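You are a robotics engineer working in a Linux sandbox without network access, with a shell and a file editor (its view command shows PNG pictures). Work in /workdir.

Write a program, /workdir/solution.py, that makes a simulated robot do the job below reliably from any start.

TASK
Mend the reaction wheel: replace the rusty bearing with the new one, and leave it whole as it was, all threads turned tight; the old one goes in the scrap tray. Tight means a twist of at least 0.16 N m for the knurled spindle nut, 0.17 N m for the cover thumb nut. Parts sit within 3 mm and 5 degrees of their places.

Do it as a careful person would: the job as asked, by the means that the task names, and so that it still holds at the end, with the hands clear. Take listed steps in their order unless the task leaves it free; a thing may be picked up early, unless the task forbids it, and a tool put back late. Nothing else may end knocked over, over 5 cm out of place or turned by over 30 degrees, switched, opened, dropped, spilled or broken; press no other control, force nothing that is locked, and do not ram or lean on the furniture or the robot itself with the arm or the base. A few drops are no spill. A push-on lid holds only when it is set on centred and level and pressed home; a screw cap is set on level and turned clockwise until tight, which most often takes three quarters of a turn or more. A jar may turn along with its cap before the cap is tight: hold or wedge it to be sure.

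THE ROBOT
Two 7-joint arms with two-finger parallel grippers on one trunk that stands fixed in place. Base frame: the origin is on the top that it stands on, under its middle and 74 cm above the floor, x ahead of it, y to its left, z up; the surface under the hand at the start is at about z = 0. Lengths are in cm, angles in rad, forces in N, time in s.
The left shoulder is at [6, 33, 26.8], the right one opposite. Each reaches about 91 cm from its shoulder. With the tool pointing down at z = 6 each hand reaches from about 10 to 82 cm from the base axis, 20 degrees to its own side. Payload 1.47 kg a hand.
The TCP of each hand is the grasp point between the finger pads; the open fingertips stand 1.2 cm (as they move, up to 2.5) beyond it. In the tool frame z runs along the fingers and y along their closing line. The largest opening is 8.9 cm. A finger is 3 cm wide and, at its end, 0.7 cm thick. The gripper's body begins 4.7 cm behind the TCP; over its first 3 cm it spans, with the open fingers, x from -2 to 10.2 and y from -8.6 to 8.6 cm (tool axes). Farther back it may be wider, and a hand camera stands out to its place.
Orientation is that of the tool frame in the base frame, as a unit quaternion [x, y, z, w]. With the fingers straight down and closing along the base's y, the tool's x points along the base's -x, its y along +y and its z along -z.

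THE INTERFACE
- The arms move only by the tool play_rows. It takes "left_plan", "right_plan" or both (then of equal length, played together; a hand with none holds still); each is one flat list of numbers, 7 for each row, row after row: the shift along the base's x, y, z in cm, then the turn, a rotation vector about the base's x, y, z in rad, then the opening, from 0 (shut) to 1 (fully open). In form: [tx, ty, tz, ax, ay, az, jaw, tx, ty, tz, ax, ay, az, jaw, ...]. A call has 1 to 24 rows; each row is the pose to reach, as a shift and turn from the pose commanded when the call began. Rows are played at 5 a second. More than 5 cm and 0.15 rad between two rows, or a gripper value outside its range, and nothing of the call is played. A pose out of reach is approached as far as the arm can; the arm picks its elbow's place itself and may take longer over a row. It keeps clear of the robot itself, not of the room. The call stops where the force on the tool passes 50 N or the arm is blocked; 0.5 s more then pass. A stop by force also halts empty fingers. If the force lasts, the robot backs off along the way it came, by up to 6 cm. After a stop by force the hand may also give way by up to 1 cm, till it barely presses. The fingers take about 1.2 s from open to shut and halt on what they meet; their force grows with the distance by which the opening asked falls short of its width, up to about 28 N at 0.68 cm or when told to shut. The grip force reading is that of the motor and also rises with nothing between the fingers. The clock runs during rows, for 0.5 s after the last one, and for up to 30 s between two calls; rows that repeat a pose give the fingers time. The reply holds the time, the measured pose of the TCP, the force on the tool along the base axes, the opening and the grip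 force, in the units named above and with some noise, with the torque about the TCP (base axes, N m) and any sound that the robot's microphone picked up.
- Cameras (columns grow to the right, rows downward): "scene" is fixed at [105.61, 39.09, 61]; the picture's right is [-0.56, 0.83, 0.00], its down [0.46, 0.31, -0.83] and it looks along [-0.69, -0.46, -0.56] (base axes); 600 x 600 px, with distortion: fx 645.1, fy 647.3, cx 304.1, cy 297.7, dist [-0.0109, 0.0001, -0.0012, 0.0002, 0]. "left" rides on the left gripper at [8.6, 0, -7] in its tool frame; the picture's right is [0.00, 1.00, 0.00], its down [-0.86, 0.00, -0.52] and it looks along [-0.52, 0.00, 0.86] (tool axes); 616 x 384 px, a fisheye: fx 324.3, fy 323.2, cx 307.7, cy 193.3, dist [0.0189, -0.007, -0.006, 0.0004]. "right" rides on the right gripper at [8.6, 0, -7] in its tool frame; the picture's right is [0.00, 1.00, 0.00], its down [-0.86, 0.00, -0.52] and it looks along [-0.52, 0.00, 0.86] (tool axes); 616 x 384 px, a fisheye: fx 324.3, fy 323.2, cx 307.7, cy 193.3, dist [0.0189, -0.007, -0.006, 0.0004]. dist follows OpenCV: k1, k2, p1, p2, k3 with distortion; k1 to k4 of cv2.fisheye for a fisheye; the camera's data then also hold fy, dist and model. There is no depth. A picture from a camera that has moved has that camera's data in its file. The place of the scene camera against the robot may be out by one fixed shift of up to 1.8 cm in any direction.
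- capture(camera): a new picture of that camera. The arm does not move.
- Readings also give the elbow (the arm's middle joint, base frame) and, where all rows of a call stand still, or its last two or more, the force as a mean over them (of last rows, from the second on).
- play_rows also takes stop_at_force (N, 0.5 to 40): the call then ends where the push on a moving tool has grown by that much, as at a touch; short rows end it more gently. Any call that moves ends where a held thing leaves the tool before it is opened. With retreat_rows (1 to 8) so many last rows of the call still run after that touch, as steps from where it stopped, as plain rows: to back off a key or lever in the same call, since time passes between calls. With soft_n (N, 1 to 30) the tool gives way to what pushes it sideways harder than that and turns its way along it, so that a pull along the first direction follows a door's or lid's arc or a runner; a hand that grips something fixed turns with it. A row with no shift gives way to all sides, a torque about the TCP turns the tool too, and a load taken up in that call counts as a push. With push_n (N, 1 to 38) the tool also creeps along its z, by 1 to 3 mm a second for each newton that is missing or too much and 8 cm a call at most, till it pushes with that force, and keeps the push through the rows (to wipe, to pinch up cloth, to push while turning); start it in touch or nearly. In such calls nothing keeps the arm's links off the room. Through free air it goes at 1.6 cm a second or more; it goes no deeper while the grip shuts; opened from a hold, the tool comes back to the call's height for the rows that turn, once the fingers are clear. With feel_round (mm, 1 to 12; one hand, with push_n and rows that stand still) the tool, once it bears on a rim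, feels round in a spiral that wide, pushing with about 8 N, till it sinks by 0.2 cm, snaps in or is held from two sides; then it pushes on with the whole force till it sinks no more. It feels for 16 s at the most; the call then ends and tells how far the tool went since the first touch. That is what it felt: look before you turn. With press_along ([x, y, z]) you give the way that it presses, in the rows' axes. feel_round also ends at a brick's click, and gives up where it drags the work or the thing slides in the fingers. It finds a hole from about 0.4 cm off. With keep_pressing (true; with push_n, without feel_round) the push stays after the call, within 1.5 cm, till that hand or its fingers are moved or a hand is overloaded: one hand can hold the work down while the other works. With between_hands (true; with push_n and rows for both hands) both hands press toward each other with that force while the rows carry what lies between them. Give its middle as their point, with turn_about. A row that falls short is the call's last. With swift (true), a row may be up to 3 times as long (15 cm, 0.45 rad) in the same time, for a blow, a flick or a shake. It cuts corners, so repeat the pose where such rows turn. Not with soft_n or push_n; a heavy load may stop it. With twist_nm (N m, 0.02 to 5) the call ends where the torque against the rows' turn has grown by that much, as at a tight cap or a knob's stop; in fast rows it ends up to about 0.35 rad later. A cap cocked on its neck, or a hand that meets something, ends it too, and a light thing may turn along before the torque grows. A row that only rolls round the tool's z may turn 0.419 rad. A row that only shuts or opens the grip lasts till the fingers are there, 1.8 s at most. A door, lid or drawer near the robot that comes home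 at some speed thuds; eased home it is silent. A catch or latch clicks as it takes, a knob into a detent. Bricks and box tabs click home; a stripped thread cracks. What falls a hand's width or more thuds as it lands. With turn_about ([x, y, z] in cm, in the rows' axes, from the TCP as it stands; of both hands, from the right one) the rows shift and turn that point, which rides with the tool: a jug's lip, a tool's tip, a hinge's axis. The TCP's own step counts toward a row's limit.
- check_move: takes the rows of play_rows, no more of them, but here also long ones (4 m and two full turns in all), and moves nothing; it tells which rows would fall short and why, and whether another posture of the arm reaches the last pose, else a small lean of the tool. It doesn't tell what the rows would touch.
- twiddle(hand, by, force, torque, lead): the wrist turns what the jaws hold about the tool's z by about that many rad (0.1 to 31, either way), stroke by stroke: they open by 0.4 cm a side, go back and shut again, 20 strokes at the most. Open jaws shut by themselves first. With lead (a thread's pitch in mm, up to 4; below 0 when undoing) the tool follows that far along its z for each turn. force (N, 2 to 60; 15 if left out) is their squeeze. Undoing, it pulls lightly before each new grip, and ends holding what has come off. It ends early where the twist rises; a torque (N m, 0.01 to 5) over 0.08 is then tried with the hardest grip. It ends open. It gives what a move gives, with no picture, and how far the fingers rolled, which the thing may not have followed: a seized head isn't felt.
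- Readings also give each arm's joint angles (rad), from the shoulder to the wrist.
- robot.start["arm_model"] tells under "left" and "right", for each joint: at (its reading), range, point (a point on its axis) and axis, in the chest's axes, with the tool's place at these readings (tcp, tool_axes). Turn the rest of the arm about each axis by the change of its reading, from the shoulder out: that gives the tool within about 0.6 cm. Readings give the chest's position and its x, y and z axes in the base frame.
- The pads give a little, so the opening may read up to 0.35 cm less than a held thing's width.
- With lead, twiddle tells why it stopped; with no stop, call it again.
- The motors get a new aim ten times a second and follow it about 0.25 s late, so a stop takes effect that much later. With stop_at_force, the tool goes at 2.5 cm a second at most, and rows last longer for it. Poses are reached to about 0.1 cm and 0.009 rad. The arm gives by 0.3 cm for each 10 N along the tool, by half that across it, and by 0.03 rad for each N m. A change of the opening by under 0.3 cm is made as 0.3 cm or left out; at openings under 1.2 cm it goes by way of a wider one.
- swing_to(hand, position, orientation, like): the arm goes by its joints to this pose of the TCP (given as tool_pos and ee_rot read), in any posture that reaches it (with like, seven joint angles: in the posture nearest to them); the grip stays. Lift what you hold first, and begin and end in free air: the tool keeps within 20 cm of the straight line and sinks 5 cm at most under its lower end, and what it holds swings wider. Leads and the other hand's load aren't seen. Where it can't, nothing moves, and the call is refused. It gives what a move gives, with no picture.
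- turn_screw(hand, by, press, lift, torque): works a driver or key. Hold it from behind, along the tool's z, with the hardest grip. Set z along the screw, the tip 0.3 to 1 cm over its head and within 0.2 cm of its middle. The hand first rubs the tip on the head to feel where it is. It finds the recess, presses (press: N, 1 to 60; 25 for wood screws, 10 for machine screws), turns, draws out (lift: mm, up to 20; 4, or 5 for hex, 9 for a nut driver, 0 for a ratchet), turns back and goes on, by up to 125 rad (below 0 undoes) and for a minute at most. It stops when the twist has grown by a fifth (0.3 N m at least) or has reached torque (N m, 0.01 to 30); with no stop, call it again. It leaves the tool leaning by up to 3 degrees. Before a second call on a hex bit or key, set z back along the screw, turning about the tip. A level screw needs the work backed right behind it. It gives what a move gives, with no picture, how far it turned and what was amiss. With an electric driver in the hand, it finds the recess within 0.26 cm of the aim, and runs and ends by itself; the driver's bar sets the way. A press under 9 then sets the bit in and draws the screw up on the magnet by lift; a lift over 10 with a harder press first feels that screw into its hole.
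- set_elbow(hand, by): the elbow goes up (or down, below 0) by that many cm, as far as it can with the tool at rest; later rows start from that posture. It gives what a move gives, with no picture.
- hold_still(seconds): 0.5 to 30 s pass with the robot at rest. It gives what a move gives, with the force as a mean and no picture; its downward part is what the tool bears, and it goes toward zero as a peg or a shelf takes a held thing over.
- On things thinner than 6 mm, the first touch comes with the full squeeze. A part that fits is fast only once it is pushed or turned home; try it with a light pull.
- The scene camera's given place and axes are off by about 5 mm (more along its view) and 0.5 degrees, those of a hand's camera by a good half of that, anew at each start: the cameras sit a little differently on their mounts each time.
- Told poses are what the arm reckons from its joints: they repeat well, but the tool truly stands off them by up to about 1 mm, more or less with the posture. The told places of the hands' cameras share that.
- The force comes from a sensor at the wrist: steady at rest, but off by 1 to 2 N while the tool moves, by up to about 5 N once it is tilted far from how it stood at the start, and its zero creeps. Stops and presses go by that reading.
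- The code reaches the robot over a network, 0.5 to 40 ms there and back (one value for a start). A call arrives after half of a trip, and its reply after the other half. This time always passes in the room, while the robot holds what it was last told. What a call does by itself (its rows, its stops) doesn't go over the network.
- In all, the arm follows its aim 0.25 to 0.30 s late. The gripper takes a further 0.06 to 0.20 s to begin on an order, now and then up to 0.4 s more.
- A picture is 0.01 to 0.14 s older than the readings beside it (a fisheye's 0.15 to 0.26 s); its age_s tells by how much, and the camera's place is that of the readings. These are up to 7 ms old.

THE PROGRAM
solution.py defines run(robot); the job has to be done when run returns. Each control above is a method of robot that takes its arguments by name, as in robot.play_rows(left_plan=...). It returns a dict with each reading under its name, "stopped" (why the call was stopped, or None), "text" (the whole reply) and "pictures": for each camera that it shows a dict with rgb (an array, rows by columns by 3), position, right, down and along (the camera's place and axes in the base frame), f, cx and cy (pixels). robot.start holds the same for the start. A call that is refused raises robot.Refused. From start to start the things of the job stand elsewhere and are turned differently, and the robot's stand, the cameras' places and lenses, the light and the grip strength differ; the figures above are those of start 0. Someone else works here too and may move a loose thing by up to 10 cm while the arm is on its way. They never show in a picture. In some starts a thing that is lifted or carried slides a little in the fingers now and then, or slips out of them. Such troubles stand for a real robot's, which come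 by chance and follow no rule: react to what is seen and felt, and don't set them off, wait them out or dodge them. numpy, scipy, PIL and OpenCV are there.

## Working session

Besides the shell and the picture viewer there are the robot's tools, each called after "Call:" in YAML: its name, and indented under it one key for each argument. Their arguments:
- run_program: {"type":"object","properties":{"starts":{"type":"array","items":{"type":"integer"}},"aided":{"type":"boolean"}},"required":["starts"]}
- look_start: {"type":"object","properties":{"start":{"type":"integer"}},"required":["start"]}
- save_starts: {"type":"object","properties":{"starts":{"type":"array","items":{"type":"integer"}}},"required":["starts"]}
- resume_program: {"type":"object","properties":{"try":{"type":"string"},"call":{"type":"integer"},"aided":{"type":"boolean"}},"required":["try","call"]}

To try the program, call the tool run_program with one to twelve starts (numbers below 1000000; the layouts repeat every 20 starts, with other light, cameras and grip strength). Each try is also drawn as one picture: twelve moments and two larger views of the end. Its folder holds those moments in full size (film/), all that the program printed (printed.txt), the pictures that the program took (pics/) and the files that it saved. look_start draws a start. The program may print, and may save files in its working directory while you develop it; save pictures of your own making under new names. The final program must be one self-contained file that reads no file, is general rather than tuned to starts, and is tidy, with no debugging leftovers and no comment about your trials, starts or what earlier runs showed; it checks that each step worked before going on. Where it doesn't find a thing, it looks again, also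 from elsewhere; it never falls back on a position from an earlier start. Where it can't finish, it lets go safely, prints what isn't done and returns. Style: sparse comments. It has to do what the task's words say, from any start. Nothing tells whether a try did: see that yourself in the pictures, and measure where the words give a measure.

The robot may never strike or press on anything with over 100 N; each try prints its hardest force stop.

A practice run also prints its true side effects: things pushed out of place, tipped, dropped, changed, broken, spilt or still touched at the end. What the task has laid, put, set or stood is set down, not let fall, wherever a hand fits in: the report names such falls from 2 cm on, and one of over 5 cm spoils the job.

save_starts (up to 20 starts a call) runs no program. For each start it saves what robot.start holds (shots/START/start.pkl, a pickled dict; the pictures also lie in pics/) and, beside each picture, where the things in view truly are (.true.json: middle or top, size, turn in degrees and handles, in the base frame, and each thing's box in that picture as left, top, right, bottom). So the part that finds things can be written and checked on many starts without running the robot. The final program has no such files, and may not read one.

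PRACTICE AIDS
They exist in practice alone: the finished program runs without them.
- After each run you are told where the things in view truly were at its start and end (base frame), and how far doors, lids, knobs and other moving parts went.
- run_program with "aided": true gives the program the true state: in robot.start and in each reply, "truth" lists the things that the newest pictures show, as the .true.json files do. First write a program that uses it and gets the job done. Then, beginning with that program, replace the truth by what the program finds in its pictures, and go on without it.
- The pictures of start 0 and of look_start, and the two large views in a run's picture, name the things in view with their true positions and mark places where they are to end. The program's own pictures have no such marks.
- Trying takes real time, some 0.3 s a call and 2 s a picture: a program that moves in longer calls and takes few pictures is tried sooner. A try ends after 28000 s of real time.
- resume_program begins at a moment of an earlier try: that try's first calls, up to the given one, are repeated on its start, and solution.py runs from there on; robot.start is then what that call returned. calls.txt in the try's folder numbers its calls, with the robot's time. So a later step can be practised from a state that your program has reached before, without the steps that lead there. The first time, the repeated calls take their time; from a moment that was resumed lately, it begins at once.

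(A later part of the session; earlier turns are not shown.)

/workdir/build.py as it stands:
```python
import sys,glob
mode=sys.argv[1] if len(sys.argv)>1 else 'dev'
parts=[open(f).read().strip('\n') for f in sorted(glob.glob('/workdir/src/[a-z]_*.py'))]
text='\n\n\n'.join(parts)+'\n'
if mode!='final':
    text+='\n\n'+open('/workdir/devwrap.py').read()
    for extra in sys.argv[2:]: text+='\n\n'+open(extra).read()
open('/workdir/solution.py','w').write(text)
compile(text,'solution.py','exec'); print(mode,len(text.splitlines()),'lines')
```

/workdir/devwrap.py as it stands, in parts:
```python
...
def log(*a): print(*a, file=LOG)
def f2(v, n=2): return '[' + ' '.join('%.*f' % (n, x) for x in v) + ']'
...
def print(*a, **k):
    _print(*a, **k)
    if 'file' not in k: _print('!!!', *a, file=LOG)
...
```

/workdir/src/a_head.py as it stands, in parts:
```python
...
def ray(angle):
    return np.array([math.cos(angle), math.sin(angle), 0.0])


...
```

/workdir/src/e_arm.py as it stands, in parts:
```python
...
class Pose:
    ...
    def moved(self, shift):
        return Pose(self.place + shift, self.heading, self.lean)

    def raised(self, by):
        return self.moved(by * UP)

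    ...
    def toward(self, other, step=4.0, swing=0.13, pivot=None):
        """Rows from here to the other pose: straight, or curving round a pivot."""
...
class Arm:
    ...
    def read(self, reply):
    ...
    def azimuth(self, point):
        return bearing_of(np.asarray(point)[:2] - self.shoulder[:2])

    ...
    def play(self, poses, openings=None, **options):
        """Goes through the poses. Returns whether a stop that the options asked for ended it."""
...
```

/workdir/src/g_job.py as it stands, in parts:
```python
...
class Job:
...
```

View /workdir/runs/063_start513/film.png

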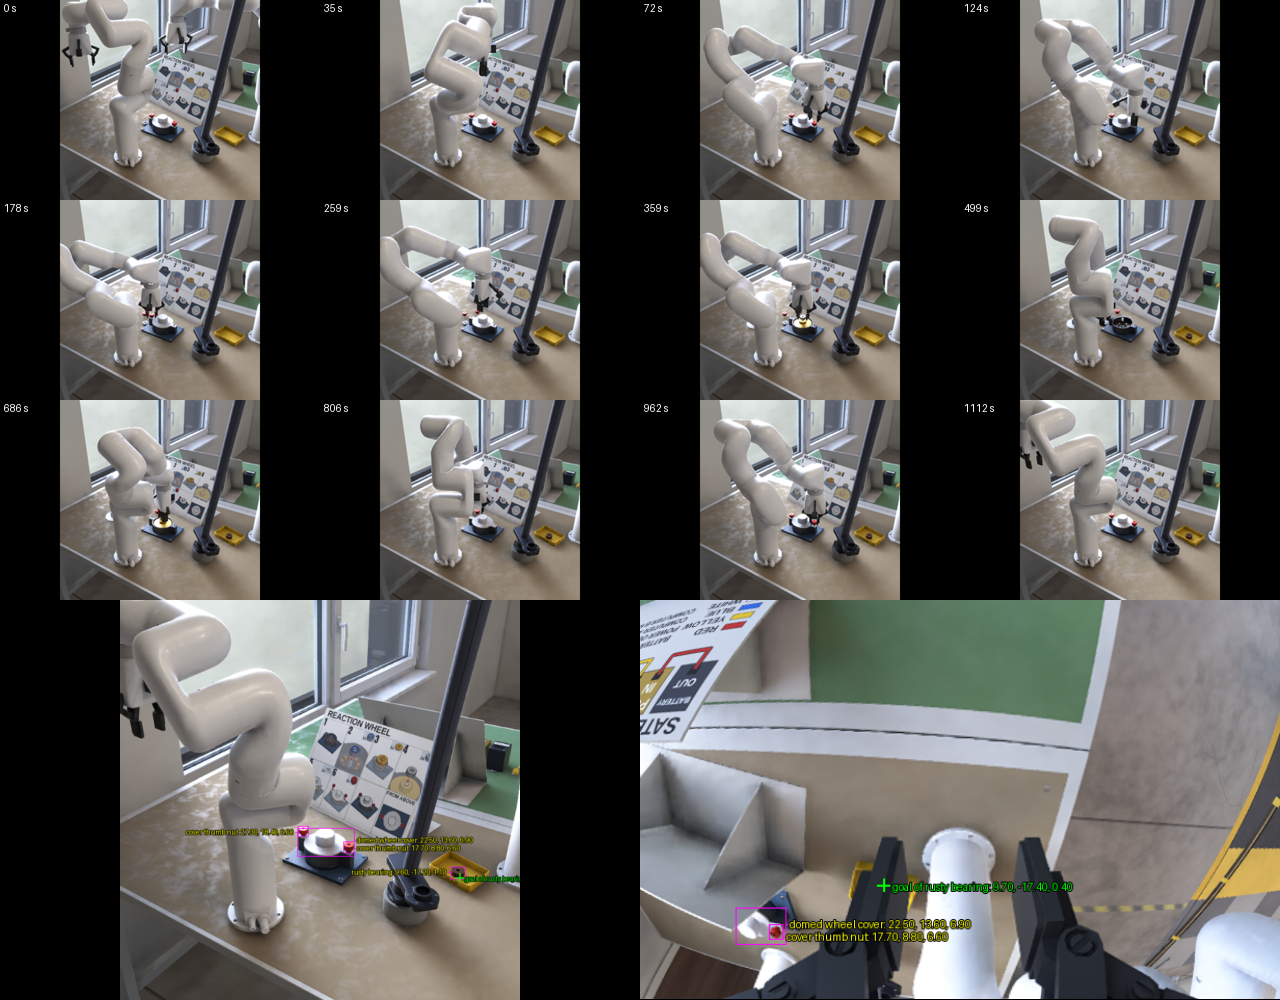

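Call:
run_program:
  starts: [520,521,522,523,524,525,526,527,528,529]

```text
start 520: the program ran to its end; ended at 954 s after 502 calls; force stops 0; side effects: none; picture: runs/064_start520/film.png
truly, at the start (base frame, cm): new bearing middle [66.8, 2.5, 0.7], turned -43.0 degrees; domed wheel cover middle [55.5, 3.7, 6.9], turned -180.0 degrees; cover thumb nut middle [62.3, 3.7, 6.6], turned -180.0 degrees; cover thumb nut middle [48.7, 3.7, 6.6], turned -180.0 degrees; scrap top [29.2, -13.7, 0.4], turned -144.0 degrees; scrap tray middle [29.2, -13.7, 1.3], turned -144.0 degrees; leaflet middle [65.1, -21.0, 13.3], turned -167.0 degrees
truly, at the end (base frame, cm): domed wheel cover middle [55.6, 3.7, 6.9], turned -180.0 degrees; cover thumb nut middle [62.3, 3.7, 6.6], turned -77.0 degrees; cover thumb nut middle [48.7, 3.7, 6.6], turned -78.0 degrees; rusty bearing middle [29.3, -13.7, 1.1], turned 147.0 degrees; scrap top [29.2, -13.7, 0.4], turned -144.0 degrees; wiring chart middle [55.5, -53.6, 13.3], turned 0.0 degrees
The wheel is mended and the rusty bearing lies in the tray.

start 521: the program ran to its end; ended at 939 s after 499 calls; force stops 0; side effects: none; picture: runs/064_start521/film.png
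truly, at the start (base frame, cm): new bearing middle [54.2, 34.7, 0.7], turned 31.0 degrees; domed wheel cover middle [29.6, 20.6, 6.9], turned -135.0 degrees; cover thumb nut middle [34.4, 25.5, 6.6], turned -135.0 degrees; cover thumb nut middle [24.7, 15.8, 6.6], turned -135.0 degrees; scrap top [14.6, -3.8, 0.4], turned -162.0 degrees; leaflet middle [52.5, 10.0, 13.3], turned -127.0 degrees; wiring chart middle [70.1, -19.9, 13.3], turned 45.0 degrees
truly, at the end (base frame, cm): domed wheel cover middle [29.5, 20.6, 6.9], turned -135.0 degrees; cover thumb nut middle [34.4, 25.5, 6.6], turned -41.0 degrees; cover thumb nut middle [24.7, 15.8, 6.6], turned -24.0 degrees; rusty bearing middle [14.5, -3.8, 1.1], turned -167.0 degrees; scrap top [14.6, -3.8, 0.4], turned -162.0 degrees
The wheel is mended and the rusty bearing lies in the tray.

start 522: the program ran to its end; ended at 949 s after 502 calls; force stops 0; side effects: none; picture: runs/064_start522/film.png
truly, at the start (base frame, cm): new bearing middle [25.8, 5.3, 0.7], turned 6.0 degrees; domed wheel cover middle [44.5, -3.7, 6.9], turned 0.0 degrees; cover thumb nut middle [37.7, -3.7, 6.6], turned 0.0 degrees; cover thumb nut middle [51.3, -3.7, 6.6], turned 0.0 degrees; scrap top [76.0, -8.7, 0.4], turned 1.0 degrees; leaflet middle [56.4, 26.5, 13.3], turned -4.0 degrees
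truly, at the end (base frame, cm): new bearing middle [44.5, -3.7, 3.7], turned -20.0 degrees; domed wheel cover middle [44.6, -3.7, 6.9], turned 0.0 degrees; cover thumb nut middle [37.7, -3.7, 6.6], turned 76.0 degrees; cover thumb nut middle [51.3, -3.7, 6.6], turned 76.0 degrees; rusty bearing middle [76.1, -8.8, 1.1], turned -37.0 degrees; scrap top [76.0, -8.7, 0.4], turned 1.0 degrees; wiring chart middle [44.5, 53.6, 13.3], turned 180.0 degrees
The wheel is mended and the rusty bearing lies in the tray.

start 523: the program ran to its end; ended at 1042 s after 535 calls; force stops 0; side effects: none; picture: runs/064_start523/film.png
truly, at the start (base frame, cm): new bearing middle [21.1, 26.2, 0.7], turned -132.0 degrees; domed wheel cover middle [21.3, 10.5, 6.9], turned -90.0 degrees; cover thumb nut middle [21.3, 17.3, 6.6], turned -90.0 degrees; cover thumb nut middle [21.3, 3.7, 6.6], turned -90.0 degrees; scrap top [18.8, -22.1, 0.4], turned -84.0 degrees; leaflet middle [51.4, 1.8, 13.3], turned -92.0 degrees; wiring chart middle [78.6, 10.5, 13.3], turned 90.0 degrees
truly, at the end (base frame, cm): new bearing middle [21.3, 10.5, 3.7], turned -122.0 degrees; brass flywheel middle [21.3, 10.5, 4.7], turned -91.0 degrees; domed wheel cover middle [21.4, 10.4, 6.9], turned -90.0 degrees; knurled spindle nut middle [21.3, 10.5, 7.0], turned 75.0 degrees; cover thumb nut middle [21.3, 17.3, 6.6], turned 3.0 degrees; cover thumb nut middle [21.3, 3.7, 6.6], turned -17.0 degrees; rusty bearing middle [18.6, -22.1, 1.1], turned -159.0 degrees; scrap top [18.8, -22.1, 0.4], turned -84.0 degrees
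The wheel is mended and the rusty bearing lies in the tray.

start 524: the simulator could not run this start; take another

start 525: the program ran to its end; ended at 975 s after 511 calls; force stops 0; side effects: none; picture: runs/064_start525/film.png
truly, at the start (base frame, cm): new bearing middle [36.8, 18.9, 0.7], turned -25.0 degrees; domed wheel cover middle [26.3, 15.5, 6.9], turned -90.0 degrees; cover thumb nut middle [26.3, 22.3, 6.6], turned -90.0 degrees; cover thumb nut middle [26.3, 8.7, 6.6], turned -90.0 degrees; scrap top [23.4, -18.5, 0.4], turned -62.0 degrees; leaflet middle [54.5, 20.7, 13.3], turned -94.0 degrees
truly, at the end (base frame, cm): domed wheel cover middle [26.2, 15.5, 6.9], turned -90.0 degrees; cover thumb nut middle [26.3, 22.3, 6.6], turned -30.0 degrees; cover thumb nut middle [26.3, 8.7, 6.6], turned -1.0 degrees; rusty bearing middle [23.2, -18.7, 1.1], turned 171.0 degrees; scrap top [23.4, -18.5, 0.4], turned -62.0 degrees
The wheel is mended and the rusty bearing lies in the tray.

start 526: the program ran to its end; ended at 1154 s after 656 calls; force stops 0; side effects: none; picture: runs/064_start526/film.png
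truly, at the start (base frame, cm): new bearing middle [47.2, 33.7, 0.7], turned 105.0 degrees; domed wheel cover middle [33.1, 17.1, 6.9], turned -135.0 degrees; cover thumb nut middle [37.9, 21.9, 6.6], turned -135.0 degrees; cover thumb nut middle [28.3, 12.3, 6.6], turned -135.0 degrees; scrap top [20.6, -3.9, 0.4], turned -75.0 degrees; leaflet middle [45.9, -7.7, 13.3], turned -133.0 degrees; wiring chart middle [73.6, -23.4, 13.3], turned 45.0 degrees; scrap tray middle [20.6, -3.9, 1.3], turned -75.0 degrees
truly, at the end (base frame, cm): domed wheel cover middle [33.1, 17.1, 6.9], turned -135.0 degrees; cover thumb nut middle [37.9, 21.9, 6.6], turned -70.0 degrees; cover thumb nut middle [28.3, 12.3, 6.6], turned -69.0 degrees; rusty bearing middle [20.8, -3.9, 1.1], turned 106.0 degrees; scrap top [20.6, -3.9, 0.4], turned -75.0 degrees
the spindle nut slipped out of the fingers
the rusty bearing slipped out of the fingers
The wheel is mended and the rusty bearing lies in the tray.

start 527: the program ran to its end; ended at 1188 s after 725 calls; force stops 0; side effects: none; picture: runs/064_start527/film.png
truly, at the start (base frame, cm): new bearing middle [20.0, -13.2, 0.7], turned -2.0 degrees; domed wheel cover middle [8.7, -10.5, 6.9], turned 90.0 degrees; cover thumb nut middle [8.7, -17.3, 6.6], turned 90.0 degrees; cover thumb nut middle [8.7, -3.7, 6.6], turned 90.0 degrees; scrap top [11.4, 12.7, 0.4], turned -145.0 degrees
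truly, at the end (base frame, cm): domed wheel cover middle [8.7, -10.5, 6.9], turned 90.0 degrees; cover thumb nut middle [8.7, -17.3, 6.6], turned -119.0 degrees; cover thumb nut middle [8.7, -3.7, 6.6], turned 107.0 degrees; rusty bearing middle [11.8, 12.7, 1.1], turned 83.0 degrees; scrap top [11.4, 12.7, 0.4], turned -145.0 degrees
no room to turn the thumb nut
no room to turn the thumb nut
The wheel is mended and the rusty bearing lies in the tray.

start 528: the program ran to its end; ended at 967 s after 499 calls; force stops 0; side effects: none; picture: runs/064_start528/film.png
truly, at the start (base frame, cm): new bearing middle [72.3, 11.2, 0.7], turned -71.0 degrees; domed wheel cover middle [55.5, 3.7, 6.9], turned -180.0 degrees; cover thumb nut middle [62.3, 3.7, 6.6], turned -180.0 degrees; cover thumb nut middle [48.7, 3.7, 6.6], turned -180.0 degrees; scrap top [33.2, 4.7, 0.4], turned 161.0 degrees; scrap tray middle [33.2, 4.7, 1.3], turned 161.0 degrees; leaflet middle [65.6, -19.1, 13.3], turned -164.0 degrees
truly, at the end (base frame, cm): domed wheel cover middle [55.5, 3.7, 6.9], turned 180.0 degrees; cover thumb nut middle [62.3, 3.7, 6.6], turned -90.0 degrees; cover thumb nut middle [48.7, 3.7, 6.6], turned -75.0 degrees; rusty bearing middle [33.0, 4.6, 1.1], turned 113.0 degrees; scrap top [33.2, 4.7, 0.4], turned 161.0 degrees; wiring chart middle [55.5, -53.6, 13.3], turned 0.0 degrees
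The wheel is mended and the rusty bearing lies in the tray.

start 529: the program ran to its end; ended at 992 s after 525 calls; force stops 0; side effects: none; picture: runs/064_start529/film.png
truly, at the start (base frame, cm): new bearing middle [70.9, -1.9, 0.7], turned -11.0 degrees; domed wheel cover middle [55.5, 3.7, 6.9], turned -180.0 degrees; cover thumb nut middle [62.3, 3.7, 6.6], turned -180.0 degrees; cover thumb nut middle [48.7, 3.7, 6.6], turned -180.0 degrees; scrap top [29.5, -1.0, 0.4], turned -160.0 degrees; leaflet middle [60.1, -19.8, 13.3], turned 177.0 degrees; scrap tray middle [29.5, -1.0, 1.3], turned -160.0 degrees
truly, at the end (base frame, cm): domed wheel cover middle [55.4, 3.7, 6.9], turned 180.0 degrees; cover thumb nut middle [62.3, 3.7, 6.6], turned -76.0 degrees; cover thumb nut middle [48.7, 3.7, 6.6], turned -72.0 degrees; rusty bearing middle [29.5, -1.1, 1.1], turned 157.0 degrees; scrap top [29.5, -1.0, 0.4], turned -160.0 degrees; wiring chart middle [55.5, -53.6, 13.3], turned 0.0 degrees
The wheel is mended and the rusty bearing lies in the tray.
```

```bash
cd /workdir && python3 - <<'E'
L=[l.split() for l in open('runs/064_start527/calls.txt') if l[0].isdigit()]
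out=[];prev=None
for l in L:
    n,t,c=int(l[0]),float(l[1]),l[3]
    if c==prev: out[-1][3]+=1
    else: out.append([n,t,c,1]); prev=c
s=['%d@%d %s%s'%(n,t,c[:5],'x%d'%k if k>1 else '') for n,t,c,k in out if 45<n<200 or n>540]
print(' | '.join(s))
E
grep -h "tend_elbow\|check can_follow<over" runs/052_start407/log.txt | cut -c1-250 | head -n 50
```

```text
46@46 hold_ | 47@46 captu | 48@46 check | 49@50 play_ | 50@51 hold_ | 51@51 captu | 52@51 check | 53@53 play_ | 54@54 hold_ | 55@54 captu | 56@58 play_ | 57@58 checkx2 | 59@63 play_ | 60@64 set_e | 61@64 checkx16 | 77@65 play_ | 78@65 checkx6 | 84@67 play_ | 85@68 set_e | 86@68 checkx16 | 102@69 play_ | 103@69 checkx8 | 111@70 play_ | 112@72 set_e | 113@72 checkx5 | 118@75 play_x3 | 121@79 hold_ | 122@83 play_x22 | 144@158 check | 145@159 set_e | 146@159 check | 147@165 play_x2 | 149@168 hold_ | 150@168 captu | 151@168 play_x5 | 156@176 hold_ | 157@176 captu | 158@177 play_ | 159@177 checkx2 | 161@181 play_ | 162@181 checkx2 | 164@182 play_x3 | 167@186 hold_ | 168@189 play_x71 | 541@827 play_ | 542@828 hold_ | 543@828 captu | 544@829 play_x96 | 640@1000 twidd | 641@1002 play_ | 642@1015 twidd | 643@1016 play_x2 | 645@1019 hold_ | 646@1019 captu | 647@1019 checkx2 | 649@1023 play_x2 | 651@1025 hold_ | 652@1025 captu | 653@1027 play_x5 | 658@1032 checkx2 | 660@1035 play_ | 661@1037 set_e | 662@1037 checkx3 | 665@1041 play_ | 666@1042 hold_ | 667@1042 captu | 668@1044 play_x34 | 702@1148 twidd | 703@1149 play_x2 | 705@1152 hold_ | 706@1152 captu | 707@1153 play_ | 708@1153 check | 709@1154 set_e | 710@1154 check | 711@1159 play_ | 712@1159 checkx2 | 714@1160 play_x3 | 717@1177 twidd | 718@1178 play_x2 | 720@1181 hold_ | 721@1181 captu | 722@1182 play_ | 723@1182 check | 724@1187 play_x2
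35 38 r tend_elbow<travel<views_over<s set_ by=25 [9.02 -10.30 34.03] h0.69 l0.003 F[0.3 -0.8 0.4] T[0.11 0.03 0.00] w8.88 j0.49 e49  REACH 
40 45 r tend_elbow<travel<views_over<c set_ by=25 [8.96 -10.23 33.99] h-0.76 l0.003 F[0.1 0.1 0.1] T[-0.01 0.01 0.00] w8.88 j2.00 e49  REACH 
61 74 r tend_elbow<over_thread<unscrew set_ by=-16.41 [8.68 -17.16 12.59] h1.40 l0.004 F[-0.2 1.0 0.2] T[-0.10 -0.06 0.00] w3.53 j0.85 e24   
63 check can_follow<over_thread<unscrew right hand would fall short: row 12 (row 12: the arm would meet the robot's body; short by 0.0 cm and 0.314 rad; no clear posture reaches the last pose from here; it does with the tool turned by [-0.227, -0.122
92 163 r tend_elbow<travel<put_aside set_ by=25 [8.66 -17.18 11.55] h-2.48 l0.003 F[0.1 0.4 -0.2] T[-0.07 0.00 0.01] w2.41 j-2.01 e37  REACH 
602 1076 r tend_elbow<over_thread<start_t set_ by=-16.400000000000002 [8.68 -17.16 12.76] h1.41 l0.002 F[-0.3 0.6 -0.8] T[-0.11 -0.03 0.01] w2.41 j0.87 e23   
604 check can_follow<over_thread<start_t right hand would fall short: row 12 (row 12: the arm would meet the robot's body; short by 0.0 cm and 0.314 rad; no clear posture reaches the last pose from here; it does with the tool turned by [-0.227, -0.12
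661 1250 r tend_elbow<travel<over_thread< set_ by=25 [8.61 -17.19 15.51] h2.13 l0.002 F[0.3 0.3 -0.9] T[-0.07 0.06 0.02] w3.53 j-0.69 e39  REACH 
```

```bash
cd /workdir && cat > x_el.py <<'E'
def real_run(robot):
    job = Job(robot)
    arm = job.arm = job.main = job.arms[1]
    arm.opening = arm.width
    log('start', arm.place, arm.elbow, robot.start['right_joint angles'])
    def el(by):
        o = robot._r.set_elbow(hand='right', by=by); arm.read(o)
        log('set', by, arm.place, arm.elbow, f2(o['right_joint angles']), o['time_s'], o['stopped'], [l for l in o['text'].split('\n') if not l.startswith(('left', 'right_', 'time', 'chest'))])
    for k in range(5): el(23.8 - arm.elbow[2] if abs(23.8 - arm.elbow[2]) > 1 else 25)
    for k in range(3): el(25); el(-25)
E
python3 build.py dev x_el.py
```

```text
dev 2373 lines
```

Call:
resume_program:
  try: "064_start527"
  call: 59

```text
start 527: the program ran to its end; ended at 74 s after 11 calls; force stops 0; side effects: none; picture: runs/065_start527/film.png
truly, at the start (base frame, cm): new bearing middle [20.0, -13.2, 0.7], turned -2.0 degrees; domed wheel cover middle [8.7, -10.5, 6.9], turned 90.0 degrees; cover thumb nut middle [8.7, -17.3, 6.6], turned 90.0 degrees; cover thumb nut middle [8.7, -3.7, 6.6], turned 90.0 degrees; scrap top [11.4, 12.7, 0.4], turned -145.0 degrees
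truly, at the end (base frame, cm): new bearing middle [20.0, -13.2, 0.7], turned -2.0 degrees; domed wheel cover middle [8.7, -10.5, 6.9], turned 90.0 degrees; cover thumb nut middle [8.7, -17.3, 6.6], turned 90.0 degrees; cover thumb nut middle [8.7, -3.7, 6.6], turned 90.0 degrees; scrap top [11.4, 12.7, 0.4], turned -145.0 degrees; leaflet middle [-19.1, -4.0, 13.3], turned 83.0 degrees; scrap tray middle [11.4, 12.7, 1.3], turned -145.0 degrees
```

```bash
cd /workdir && cut -c1-330 runs/065_start527/log.txt
```

```text
start [  8.77 -17.41  12.54] [ -6.29 -57.39  38.7 ] [1.161, -1.328, 0.295, 3.156, 0.298, 1.314, -0.246]
set -14.900000000000002 [  8.78 -17.39  12.57] [ -8.59 -56.41  38.01] [1.09 -1.35 0.38 3.15 0.39 1.34 -0.32] 64.3 None ['right hand out of reach, approached as far as the arm can: row 1']
set -14.209999999999997 [  8.78 -17.4   12.55] [ -8.5  -56.4   37.99] [1.09 -1.35 0.38 3.15 0.39 1.34 -0.32] 65.2 None ['right hand out of reach, approached as far as the arm can: row 1']
set -14.190000000000001 [  8.78 -17.4   12.55] [ -8.5  -56.4   37.99] [1.09 -1.35 0.38 3.15 0.39 1.34 -0.32] 66.0 None ['right hand out of reach, approached as far as the arm can: row 1']
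set -14.190000000000001 [  8.78 -17.4   12.55] [ -8.5  -56.4   37.99] [1.09 -1.35 0.38 3.15 0.39 1.34 -0.32] 66.8 None ['right hand out of reach, approached as far as the arm can: row 1']
set -14.190000000000001 [  8.78 -17.4   12.55] [ -8.5  -56.4   37.99] [1.09 -1.35 0.38 3.15 0.39 1.34 -0.32] 67.6 None ['right hand out of reach, approached as far as the arm can: row 1']
set 25 [  8.75 -17.38  12.54] [ -3.   -58.39  39.4 ] [1.26 -1.31 0.17 3.16 0.17 1.29 -0.14] 68.6 None ['right hand out of reach, approached as far as the arm can: row 1']
set -25 [  8.75 -17.37  12.56] [ -9.01 -56.19  37.81] [1.07 -1.35 0.41 3.15 0.41 1.35 -0.33] 69.6 None ['right hand out of reach, approached as far as the arm can: row 1']
set 25 [  8.75 -17.38  12.53] [ -3.4  -58.3   39.38] [1.25 -1.31 0.18 3.16 0.19 1.29 -0.15] 70.6 None ['right hand out of reach, approached as far as the arm can: row 1']
set -25 [  8.74 -17.37  12.56] [ -9.02 -56.21  37.79] [1.07 -1.36 0.41 3.15 0.41 1.35 -0.33] 71.7 None ['right hand out of reach, approached as far as the arm can: row 1']
set 25 [  8.73 -17.4   12.52] [ -4.49 -58.    39.2 ] [1.22 -1.31 0.23 3.16 0.23 1.30 -0.19] 72.6 None ['right hand out of reach, approached as far as the arm can: row 1']
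set -25 [  8.74 -17.37  12.56] [ -9.28 -56.1   37.69] [1.06 -1.36 0.41 3.15 0.42 1.35 -0.34] 73.6 None ['right hand out of reach, approached as far as the arm can: row 1']
END calls 0 real 5 cpu 0
```

```bash
cd /workdir && cat > x_el.py <<'E'
def real_run(robot):
    job = Job(robot)
    arm = job.arm = job.main = job.arms[1]
    arm.opening = arm.width
    J = lambda: f2(robot._r.hold_still(seconds=0.5)['right_joint angles'])
    def el(by):
        o = robot._r.set_elbow(hand='right', by=by); arm.read(o)
        log('set', by, arm.place, arm.elbow, f2(o['right_joint angles']))
    here = arm.pose
    el(-15)
    for k in range(3):
        arm.play([here] * 6); log('dwell', arm.elbow, J())
    el(-15)
    if arm.elbow[2] < 30: el(25)
    for z in (3, 6, 10):
        arm.play(here.toward(here.raised(z)) + here.raised(z).toward(here) + [here]); log('bob', z, arm.elbow, J())
    el(-15); el(25)
    for d in (3, 6):
        out = here.moved(d * ray(arm.azimuth(here.place))).raised(2)
        arm.play(here.toward(out) + [out] * 3); log('out', d, arm.elbow, J())
        arm.play(out.toward(here) + [here]); log('in', d, arm.elbow, J())
E
python3 build.py dev x_el.py
```

```text
dev 2384 lines
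```

Call:
resume_program:
  try: "064_start527"
  call: 59

```text
start 527: the program ran to its end; ended at 92 s after 24 calls; force stops 0; side effects: none; picture: runs/066_start527/film.png
truly, at the start (base frame, cm): new bearing middle [20.0, -13.2, 0.7], turned -2.0 degrees; domed wheel cover middle [8.7, -10.5, 6.9], turned 90.0 degrees; cover thumb nut middle [8.7, -17.3, 6.6], turned 90.0 degrees; cover thumb nut middle [8.7, -3.7, 6.6], turned 90.0 degrees; scrap top [11.4, 12.7, 0.4], turned -145.0 degrees
truly, at the end (base frame, cm): new bearing middle [20.0, -13.2, 0.7], turned -2.0 degrees; domed wheel cover middle [8.7, -10.5, 6.9], turned 90.0 degrees; cover thumb nut middle [8.7, -17.3, 6.6], turned 90.0 degrees; cover thumb nut middle [8.7, -3.7, 6.6], turned 90.0 degrees; scrap top [11.4, 12.7, 0.4], turned -145.0 degrees; leaflet middle [-19.1, -4.0, 13.3], turned 83.0 degrees; scrap tray middle [11.4, 12.7, 1.3], turned -145.0 degrees
```

```bash
cd /workdir && grep -v "^[0-9]" runs/066_start527/log.txt | cut -c1-200
```

```text
set -15 [  8.78 -17.39  12.57] [ -8.59 -56.41  38.01] [1.09 -1.35 0.38 3.15 0.39 1.34 -0.32]
dwell [ -8.5  -56.39  38.01] [1.09 -1.35 0.38 3.15 0.39 1.34 -0.32]
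dwell [ -8.5  -56.39  38.01] [1.09 -1.35 0.38 3.15 0.39 1.34 -0.32]
dwell [ -8.5  -56.39  38.01] [1.09 -1.35 0.38 3.15 0.39 1.34 -0.32]
set -15 [  8.77 -17.4   12.56] [ -9.78 -55.9   37.49] [1.04 -1.36 0.43 3.15 0.43 1.36 -0.36]
bob 3 [ -9.69 -55.9   37.59] [1.05 -1.36 0.43 3.15 0.43 1.36 -0.36]
bob 6 [ -9.71 -55.99  37.5 ] [1.05 -1.36 0.43 3.15 0.43 1.36 -0.35]
bob 10 [ -9.88 -55.8   37.5 ] [1.04 -1.36 0.43 3.15 0.43 1.36 -0.36]
set -15 [  8.82 -17.42  12.55] [ -9.89 -55.81  37.42] [1.04 -1.36 0.43 3.15 0.43 1.36 -0.36]
set 25 [  8.81 -17.43  12.53] [ -5.3  -57.7   39.01] [1.19 -1.32 0.26 3.16 0.26 1.30 -0.22]
out 3 [ -5.2  -54.3   44.31] [1.15 -1.11 0.27 3.04 0.26 1.21 -0.23]
in 3 [ -5.31 -57.68  38.93] [1.19 -1.32 0.26 3.16 0.26 1.30 -0.21]
out 6 [ -4.18 -50.39  48.68] [1.12 -0.91 0.30 2.96 0.27 1.08 -0.23]
in 6 [ -5.3  -57.69  38.9 ] [1.19 -1.32 0.26 3.16 0.26 1.30 -0.22]
END calls 10 real 14 cpu 0
```

```bash
cd /workdir && cp cand_063.py solution.py && wc -l solution.py && ls && grep -n "no room to turn" -B40 -A25 src/g_job.py | head -150
```

```text
2260 solution.py
__pycache__
bench.pkl
bench.py
build.py
cand_035.py
cand_050.py
cand_061.py
cand_063.py
cs.py
dev.py
devwrap.py
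drops.py
e1.py
e10.py
e11.py
e12.py
e13.py
e14.py
e15.py
e16.py
e17.py
e18.py
e19.py
e2.py
e20.py
e21.py
e22.py
e23.py
e24.py
e25.py
e26.py
e27.py
e28.py
e29.py
e3.py
e30.py
e31.py
e32.py
e33.py
e34.py
e35.py
e36.py
e37.py
e38.py
e39.py
e4.py
e40.py
e5.py
e6.py
e7.py
e8.py
e9.py
ed.py
ev.py
fl.py
geo.py
good_029.py
good_035.py
good_050.py
lg.sh
mkbench.py
mont.py
off.py
pics
probe.py
runs
sh.py
shots
solution.py
src
src_bak1
src_bak2
src_bak3
src_bak4
src_bak5
src_bak6
src_bak7
src_bak8
start0
survey2.py
survey_test.py
sw.py
t1.py
t10.py
t11.py
t12.py
t13.py
t14.py
t15.py
t16.py
t17.py
t18.py
t19.py
t2.py
t20.py
t21.py
t22.py
t23.py
t24.py
t25.py
t26.py
t27.py
t3.py
t30.py
t31.py
t32.py
t33.py
t34.py
t35.py
t36.py
t4.py
t40.py
t41.py
t42.py
t43.py
t44.py
t45.py
t46.py
t47.py
t48.py
t5.py
t50.py
t51.py
t6.py
t7.py
t8.py
t9.py
tab.py
v
vd.py
x_bar.py
x_drop.py
x_el.py
x_flip.py
x_lean.py
x_loop.py
x_meet.py
x_p407.py
x_par.py
x_reach.py
x_res.py
x_sw.py
x_tw.py
594-    def tray_pose(self, arms, load):
595-        options, rolls, leans = [], np.arange(-2.1, 2.2, 0.3), (0, 0.2, 0.35, 0.5, -0.2, -0.35)
596-        for arm, x, y, roll, lean in itertools.product(arms, (0, -2.5, 2.5), (0, -1, 1), rolls, leans):
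597-            z = TRAY_FLOOR + load.part.radius * abs(math.sin(lean))
598-            spot = self.room.tray + about_z(self.room.tray_yaw) @ (x, y, z)
599-            cost = 0.3 * abs(x) + abs(y) + 8 * abs(lean) + 12 * (arm is not self.main)
600-            options.append((cost, arm, load.pose_for(spot, arm.azimuth(spot) + roll, load.lean + lean)))
601-        return self.best_pose(options, load.part.width + 0.9, least=0.15)
602-
603-    def check_tray(self, part, shots):
604-        room = self.room
605-        for again in (False, True):
606-            shots = self.views_over(room.tray, 17, (-1.2, 1.2), 64) if again else shots
607-            if shots:
608-                room.tray, room.tray_yaw = spot_tray(shots, room.tray, 14) or (room.tray, room.tray_yaw)
609-                if self.sight(part, shots, room.tray, 6, [TRAY_FLOOR]) and room.in_tray(part.place):
610-                    return
611-        self.lost.add(part)
612-        raise Trouble(f"the {part.name} is not in the tray")
613-
614-    # Turning a large part over
615-
616-    def meeting_ways(self, part):
617-        """For each hand, poses from hanging straight to where both stand level and tip to tip across a part."""
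618-        def cost(spot):
619-            x, y, z, swing = spot
620-            return z + 0.2 * abs(x - 40) + 0.2 * abs(y) + 5 * abs(swing) + max(18 - gap(spot, self.room.wheel), 0)
621-
622-        spots = itertools.product((34, 40, 46), (0, -7, 7, -14, 14), (20, 26, 32, 38), (0, 0.3, -0.3))
623-        for *point, swing in sorted(spots, key=cost):
624-            ways = {}
625-            for arm in self.arms:
626-                aside, _, ahead = (arm.load or Load(part)).centre
627-                end = Pose(point, swing - arm.side * PI / 2, PI / 2).shifted(-aside, -ahead)
628-                behind = end.shifted(ahead=-16).place
629-                ways[arm] = [Pose(behind, end.heading, lean) for lean in np.linspace(0, PI / 2, 4)]
630-                ways[arm] += [end.shifted(ahead=-3), end]
631-            if all(all(map(arm.in_range, way)) and self.room.clearances(arm, way, 6.0).min() > 4
632-                   for arm, way in ways.items()):
633-                return ways
634:        raise OutOfReach(f"no room to turn the {part.name} over")
635-
636-    def pass_over(self, part):
637-        """The hand that holds a part by its underside gives it to the other, which takes it by its top."""
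638-        giver, taker = sorted(self.arms, key=lambda arm: arm is not self.arm)
639-        ways = self.meeting_ways(part)
640-        for pose in ways[giver]:
641-            self.travel(pose)
642-        self.arm = taker
643-        self.open_hand(part.width + 2.4)
644-        for pose in ways[taker][:-1]:
645-            self.travel(pose)
646-        if taker.play(taker.pose.toward(ways[taker][-1], 0.4), stop_at_force=6):
647-            taker.go(taker.pose.shifted(ahead=-0.2))
648-        taker.play([taker.pose] * 2, [0, 0])
649-        self.check_grip(part, part.width)
650-        giver.load, taker.load = None, Load(part)
651-        giver.set_opening(giver.width + 0.5)
652-        self.draw_apart()
653-
654-    def draw_apart(self):
655-        """Both hands back off from their meeting and hang straight again; an empty one is parked."""
656-        for arm in sorted(self.arms, key=lambda arm: bool(arm.load)):
657-            self.arm = arm
658-            if arm.pose.lean > 1.2:
659-                arm.play([arm.pose.shifted(ahead=-by) for by in (0.7, 2, 5, 8, 11, 14, 14)])
660-            self.straighten()
661-            if not arm.load:
662-                with contextlib.suppress(OutOfReach):
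663-                    self.travel(self.parked(arm))
664-
665-    # Threads
666-
667-    def over_thread(self, nut, z):
668-        """Goes over a nut's thread. Returns the headings between which the hand can roll there."""
669-        arm, site, width = self.arm, at(nut.seat, z), nut.width + 1.0
670-        low, high = self.free_rolls(arm, site, width)
671-        options = [(abs(h - (low + high) / 2), arm, Pose(site, h)) for h in np.linspace(low, high, 9)]
672-        middle = self.best_pose(options, width, ["wheel", STAND_BAR])
673-        self.travel(middle.raised(4.0), [nut])
674-        arm.tend_elbow(middle)
675-        low, high = self.free_rolls(arm, site, width, arm.roll - arm.roll_for(middle))
676-        ends = []
677-        for end, spare in ((low, -0.25), (high, 0.25)):
678-            followed = (h for h in np.linspace(end, middle.heading, 9)[:-1]
679-                        if arm.can_follow([middle] + middle.toward(middle.rolled_to(h + spare), swing=0.3)))
680-            ends.append(next(followed, middle.heading))
681-        if ends[1] - ends[0] < 0.6:
682:            raise Trouble(f"no room to turn the {nut.name}")
683-        return ends
684-
685-    def stroke(self, nut, heading, step=0.4):
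686-        """Rows that roll the hand to a heading and follow the thread's pitch."""
687-        pose = self.arm.pose
688-        end = Pose(pose.place + nut.pitch * (heading - pose.heading) / (2 * PI) * UP, heading)
689-        return pose.toward(end, swing=step)
690-
691-    def roll_back(self, nut, heading):
692-        """Opens the fingers and rolls back on the thread's axis. Returns the force reading of the free hand."""
693-        arm = self.arm
694-        pose = Pose(at(nut.seat, nut.place[2] + nut.grip), arm.pose.heading)
695-        rows = [pose, pose] + pose.toward(pose.rolled_to(heading), swing=0.4)
696-        arm.play(rows + rows[-1:] * 2, [arm.opening] + [nut.width + 0.9] * (len(rows) + 1))
697-        return arm.force
698-
699-    def held_down(self, rows, free_force):
700-        """Plays the rows with shut fingers, then pulls a little: is the nut still on its thread?"""
701-        pulled = rows[-1].raised(0.3)
702-        self.arm.play(rows + [pulled] * 4, [0] * (len(rows) + 4))
703-        return self.arm.force[2] - free_force[2] < -1.7
704-
705-    def unscrew(self, nut):
706-        arm = self.arm
707-        self.open_hand(nut.width + 1.2)
```

```bash
cd /workdir && grep -n "def tend_elbow" -A45 src/*.py; grep -n "def reset_posture" -A60 src/*.py; grep -n "def persist" -A40 src/*.py
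```

```text
src/e_arm.py:357:    def tend_elbow(self, goal):
src/e_arm.py-358-        """Keeps the elbow high, except for a goal so near the shoulder that it is reached only with the elbow out."""
src/e_arm.py-359-        by = 25 * (self.elbow[2] < self.forearm(self.pose)[-1, 2] - 6)
src/e_arm.py-360-        if norm(self.wrist(goal) - self.shoulder) < 13.2:
src/e_arm.py-361-            by = self.shoulder[2] - 3 - self.elbow[2] if gap(self.place, goal.place) < 3 else by
src/e_arm.py-362-        if abs(by) > 2:
src/e_arm.py-363-            with contextlib.suppress(self.robot.Refused):
src/e_arm.py-364-                self.read(self.robot.set_elbow(hand=self.name, by=by))
src/e_arm.py-365-
src/e_arm.py-366-
src/e_arm.py-367-def play_together(robot, paths):
src/e_arm.py-368-    count = max(map(len, paths.values()))
src/e_arm.py-369-    for i in range(0, count, 24):
src/e_arm.py-370-        rows = {arm: (path + path[-1:] * (count - len(path)))[i:i + 24] for arm, path in paths.items()}
src/e_arm.py-371-        reply = robot.play_rows(**{f"{arm.name}_plan": arm.plan(rows[arm], [arm.opening] * 24) for arm in rows})
src/e_arm.py-372-        for arm in rows:
src/e_arm.py-373-            arm.read(reply)
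src/e_arm.py-374-            arm.aim_at_reading()
src/e_arm.py-375-        for arm, poses in rows.items():
src/e_arm.py-376-            arm.played(reply, poses, arm.opening)
src/e_arm.py-377-
src/e_arm.py-378-
src/e_arm.py:324:    def reset_posture(self):
src/e_arm.py-325-        """Goes high up and swings by the joints into the posture that the arm began with.
src/e_arm.py-326-
src/e_arm.py-327-        Where no swing is found on the spot, leaning outward unbends a backward wrist, and from far out one is easier.
src/e_arm.py-328-        """
src/e_arm.py-329-        leaning, far = Pose(self.polar(52, 0, 38).place, 0, 1.5), self.polar(58, -0.3 * self.side, 36)
src/e_arm.py-330-        for start in [self.pose.at_height(34)] + [leaning] * (self.bend < 0) + [far]:
src/e_arm.py-331-            with contextlib.suppress(OutOfReach):
src/e_arm.py-332-                self.play(self.pose.toward(start, pivot=self.shoulder) + [start])
src/e_arm.py-333-            azimuth = self.azimuth(self.place)
src/e_arm.py-334-            goals = itertools.product((30, 35, 41), (azimuth, azimuth / 2, self.side / 2))
src/e_arm.py-335-            if self.place[2] < 25 or any(self.swing_home(*goal) for goal in goals):
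src/e_arm.py-336-                return
src/e_arm.py-337-
src/e_arm.py-338-    def swing_home(self, radius, azimuth):
src/e_arm.py-339-        goal = self.polar(radius, azimuth, 36)
src/e_arm.py-340-        try:
src/e_arm.py-341-            self.read(self.robot.swing_to(hand=self.name, position=goal.place.tolist(), like=self.home,
src/e_arm.py-342-                                          orientation=Rotation.from_matrix(goal.axes).as_quat().tolist()))
src/e_arm.py-343-        except self.robot.Refused:
src/e_arm.py-344-            return False
src/e_arm.py-345-        self.aim_at_reading()
src/e_arm.py-346-        return self.bend > 0 and abs(self.swivel) < PI / 2
src/e_arm.py-347-
src/e_arm.py-348-    def pause(self):
src/e_arm.py-349-        self.read(self.robot.hold_still(seconds=0.5))
src/e_arm.py-350-        return self.force
src/e_arm.py-351-
src/e_arm.py-352-    def look(self):
src/e_arm.py-353-        self.pause()
src/e_arm.py-354-        picture = self.robot.capture(camera=self.name)["pictures"][self.name]
src/e_arm.py-355-        return Shot(picture, self.place, self.axes, self.width, self.mount)
src/e_arm.py-356-
src/e_arm.py-357-    def tend_elbow(self, goal):
src/e_arm.py-358-        """Keeps the elbow high, except for a goal so near the shoulder that it is reached only with the elbow out."""
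src/e_arm.py-359-        by = 25 * (self.elbow[2] < self.forearm(self.pose)[-1, 2] - 6)
src/e_arm.py-360-        if norm(self.wrist(goal) - self.shoulder) < 13.2:
src/e_arm.py-361-            by = self.shoulder[2] - 3 - self.elbow[2] if gap(self.place, goal.place) < 3 else by
src/e_arm.py-362-        if abs(by) > 2:
src/e_arm.py-363-            with contextlib.suppress(self.robot.Refused):
src/e_arm.py-364-                self.read(self.robot.set_elbow(hand=self.name, by=by))
src/e_arm.py-365-
src/e_arm.py-366-
src/e_arm.py-367-def play_together(robot, paths):
src/e_arm.py-368-    count = max(map(len, paths.values()))
src/e_arm.py-369-    for i in range(0, count, 24):
src/e_arm.py-370-        rows = {arm: (path + path[-1:] * (count - len(path)))[i:i + 24] for arm, path in paths.items()}
src/e_arm.py-371-        reply = robot.play_rows(**{f"{arm.name}_plan": arm.plan(rows[arm], [arm.opening] * 24) for arm in rows})
src/e_arm.py-372-        for arm in rows:
src/e_arm.py-373-            arm.read(reply)
src/e_arm.py-374-            arm.aim_at_reading()
src/e_arm.py-375-        for arm, poses in rows.items():
src/e_arm.py-376-            arm.played(reply, poses, arm.opening)
src/e_arm.py-377-
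src/e_arm.py-378-
src/g_job.py:872:    def persist(self, step, part):
src/g_job.py-873-        """Does a step, and after trouble takes it up again from wherever the part then is."""
src/g_job.py-874-        troubles = []
src/g_job.py-875-        while len(troubles) + 3 * troubles.count(Hopeless) < PATIENCE:
src/g_job.py-876-            try:
src/g_job.py-877-                if troubles:
src/g_job.py-878-                    self.back_off()
src/g_job.py-879-                if troubles[-2:] == [OutOfReach] * 2:
src/g_job.py-880-                    self.arm.reset_posture()
src/g_job.py-881-                return step(part)
src/g_job.py-882-            except (Trouble, self.robot.Refused) as trouble:
src/g_job.py-883-                print(trouble)
src/g_job.py-884-                troubles.append(type(trouble))
src/g_job.py-885-                self.something_fell |= isinstance(trouble, Slipped)
src/g_job.py-886-                if isinstance(trouble, (Slipped, OutOfReach)) and not (self.arm.load or part.seated):
src/g_job.py-887-                    self.lost.add(part)
src/g_job.py-888-        raise Trouble(f"giving up on the {part.name}")
src/g_job.py-889-
src/g_job.py-890-    def steps(self):
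src/g_job.py-891-        off = [(f"take off the {p.name}", self.put_aside, p) for p in self.stack[:-1]]
src/g_job.py-892-        on = [(f"fit the {p.name}", self.put_on, p) for p in [self.new, *self.stack[-2::-1]]]
src/g_job.py-893-        again = [("check that the first thumb nut is still tight", self.put_on, self.thumb_nuts[1])]
src/g_job.py-894-        return off + [("lay the rusty bearing in the tray", self.scrap, self.old)] + on + again
src/g_job.py-895-
src/g_job.py-896-    def withdraw(self):
src/g_job.py-897-        """Sets down what is held and takes the hand clear."""
src/g_job.py-898-        arm = self.arm
src/g_job.py-899-        for action in (self.back_off, lambda: arm.load and self.put_aside(arm.load.part),
src/g_job.py-900-                       lambda: arm.load and (arm.feel_to(2.4, 5, 0.4), self.let_go(1.2)),
src/g_job.py-901-                       lambda: self.travel(self.parked(arm))):
src/g_job.py-902-            try:
src/g_job.py-903-                action()
src/g_job.py-904-            except (Trouble, self.robot.Refused) as trouble:
src/g_job.py-905-                print(trouble)
src/g_job.py-906-
src/g_job.py-907-
src/g_job.py-908-def run(robot):
src/g_job.py-909-    job = Job(robot)
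src/g_job.py-910-    steps = job.steps()
src/g_job.py-911-    try:
src/g_job.py-912-        job.survey()
```

```bash
cd /workdir && ls runs | grep -E "start(7|27|107|127|147|167|207|307|327|347|407|507|527)$"; cat runs/064_start527/printed.txt | head -40; sed -n 1,110p runs/064_start527/calls.txt | cut -c1-170
```

```text
002_start7
014_start7
019_start7
020_start7
021_start7
023_start7
024_start7
025_start7
026_start7
027_start107
028_start127
029_start147
029_start167
030_start7
035_start207
037_start307
039_start307
041_start327
044_start327
045_start327
046_start347
051_start407
052_start407
053_start407
054_start407
055_start407
056_start407
057_start407
058_start407
059_start407
060_start407
061_start507
062_start407
064_start527
065_start527
066_start527
no room to turn the thumb nut
no room to turn the thumb nut
The wheel is mended and the rusty bearing lies in the tray.
1 1.3 s play_rows
2 3.8 s play_rows
3 4.8 s hold_still
4 4.8 s capture
5 5.8 s hold_still
6 5.8 s capture
7 7.4 s play_rows
8 8.4 s hold_still
9 8.4 s capture
10 9.4 s hold_still
11 9.4 s capture
12 10.9 s play_rows
13 11.9 s hold_still
14 12.0 s capture
15 13.0 s hold_still
16 13.0 s capture
17 14.5 s play_rows
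18 15.5 s hold_still
19 15.5 s capture
20 16.6 s hold_still
21 16.6 s capture
22 21.7 s play_rows
23 21.7 s check_move
24 24.6 s play_rows
25 25.6 s hold_still
26 25.6 s capture
27 25.7 s check_move
28 27.4 s play_rows
29 28.4 s hold_still
30 28.4 s capture
31 28.5 s check_move
32 32.4 s play_rows
33 33.4 s hold_still
34 33.4 s capture
35 34.9 s set_elbow
36 34.9 s check_move
37 36.8 s play_rows
38 37.8 s hold_still
39 37.8 s capture
40 39.5 s check_move
41 42.0 s play_rows
42 43.0 s hold_still
43 43.0 s capture
44 43.1 s check_move
45 45.2 s play_rows
46 46.2 s hold_still
47 46.2 s capture
48 46.4 s check_move
49 50.7 s play_rows
50 51.7 s hold_still
51 51.7 s capture
52 51.8 s check_move
53 53.7 s play_rows
54 54.7 s hold_still
55 54.7 s capture
56 58.5 s play_rows
57 58.5 s check_move
58 58.5 s check_move
59 63.5 s play_rows
60 64.3 s set_elbow
61 64.4 s check_move
62 64.4 s check_move
63 64.4 s check_move
64 64.4 s check_move
65 64.4 s check_move
66 64.4 s check_move
67 64.4 s check_move
68 64.4 s check_move
69 64.5 s check_move
70 64.5 s check_move
71 64.5 s check_move
72 64.5 s check_move
73 64.5 s check_move
74 64.5 s check_move
75 64.5 s check_move
76 64.5 s check_move
77 65.2 s play_rows
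78 65.3 s check_move
79 65.3 s check_move
80 65.3 s check_move
81 65.3 s check_move
82 65.3 s check_move
83 65.3 s check_move
84 67.2 s play_rows
85 68.2 s set_elbow
86 68.3 s check_move
87 68.3 s check_move
88 68.3 s check_move
89 68.3 s check_move
90 68.3 s check_move
91 68.3 s check_move
92 68.3 s check_move
93 68.3 s check_move
94 68.3 s check_move
95 68.3 s check_move
96 68.4 s check_move
97 68.4 s check_move
98 68.4 s check_move
99 68.4 s check_move
100 68.4 s check_move
101 68.4 s check_move
102 69.1 s play_rows
103 69.2 s check_move
104 69.2 s check_move
105 69.2 s check_move
106 69.2 s check_move
107 69.2 s check_move
108 69.2 s check_move
109 69.2 s check_move
110 69.2 s check_move
```

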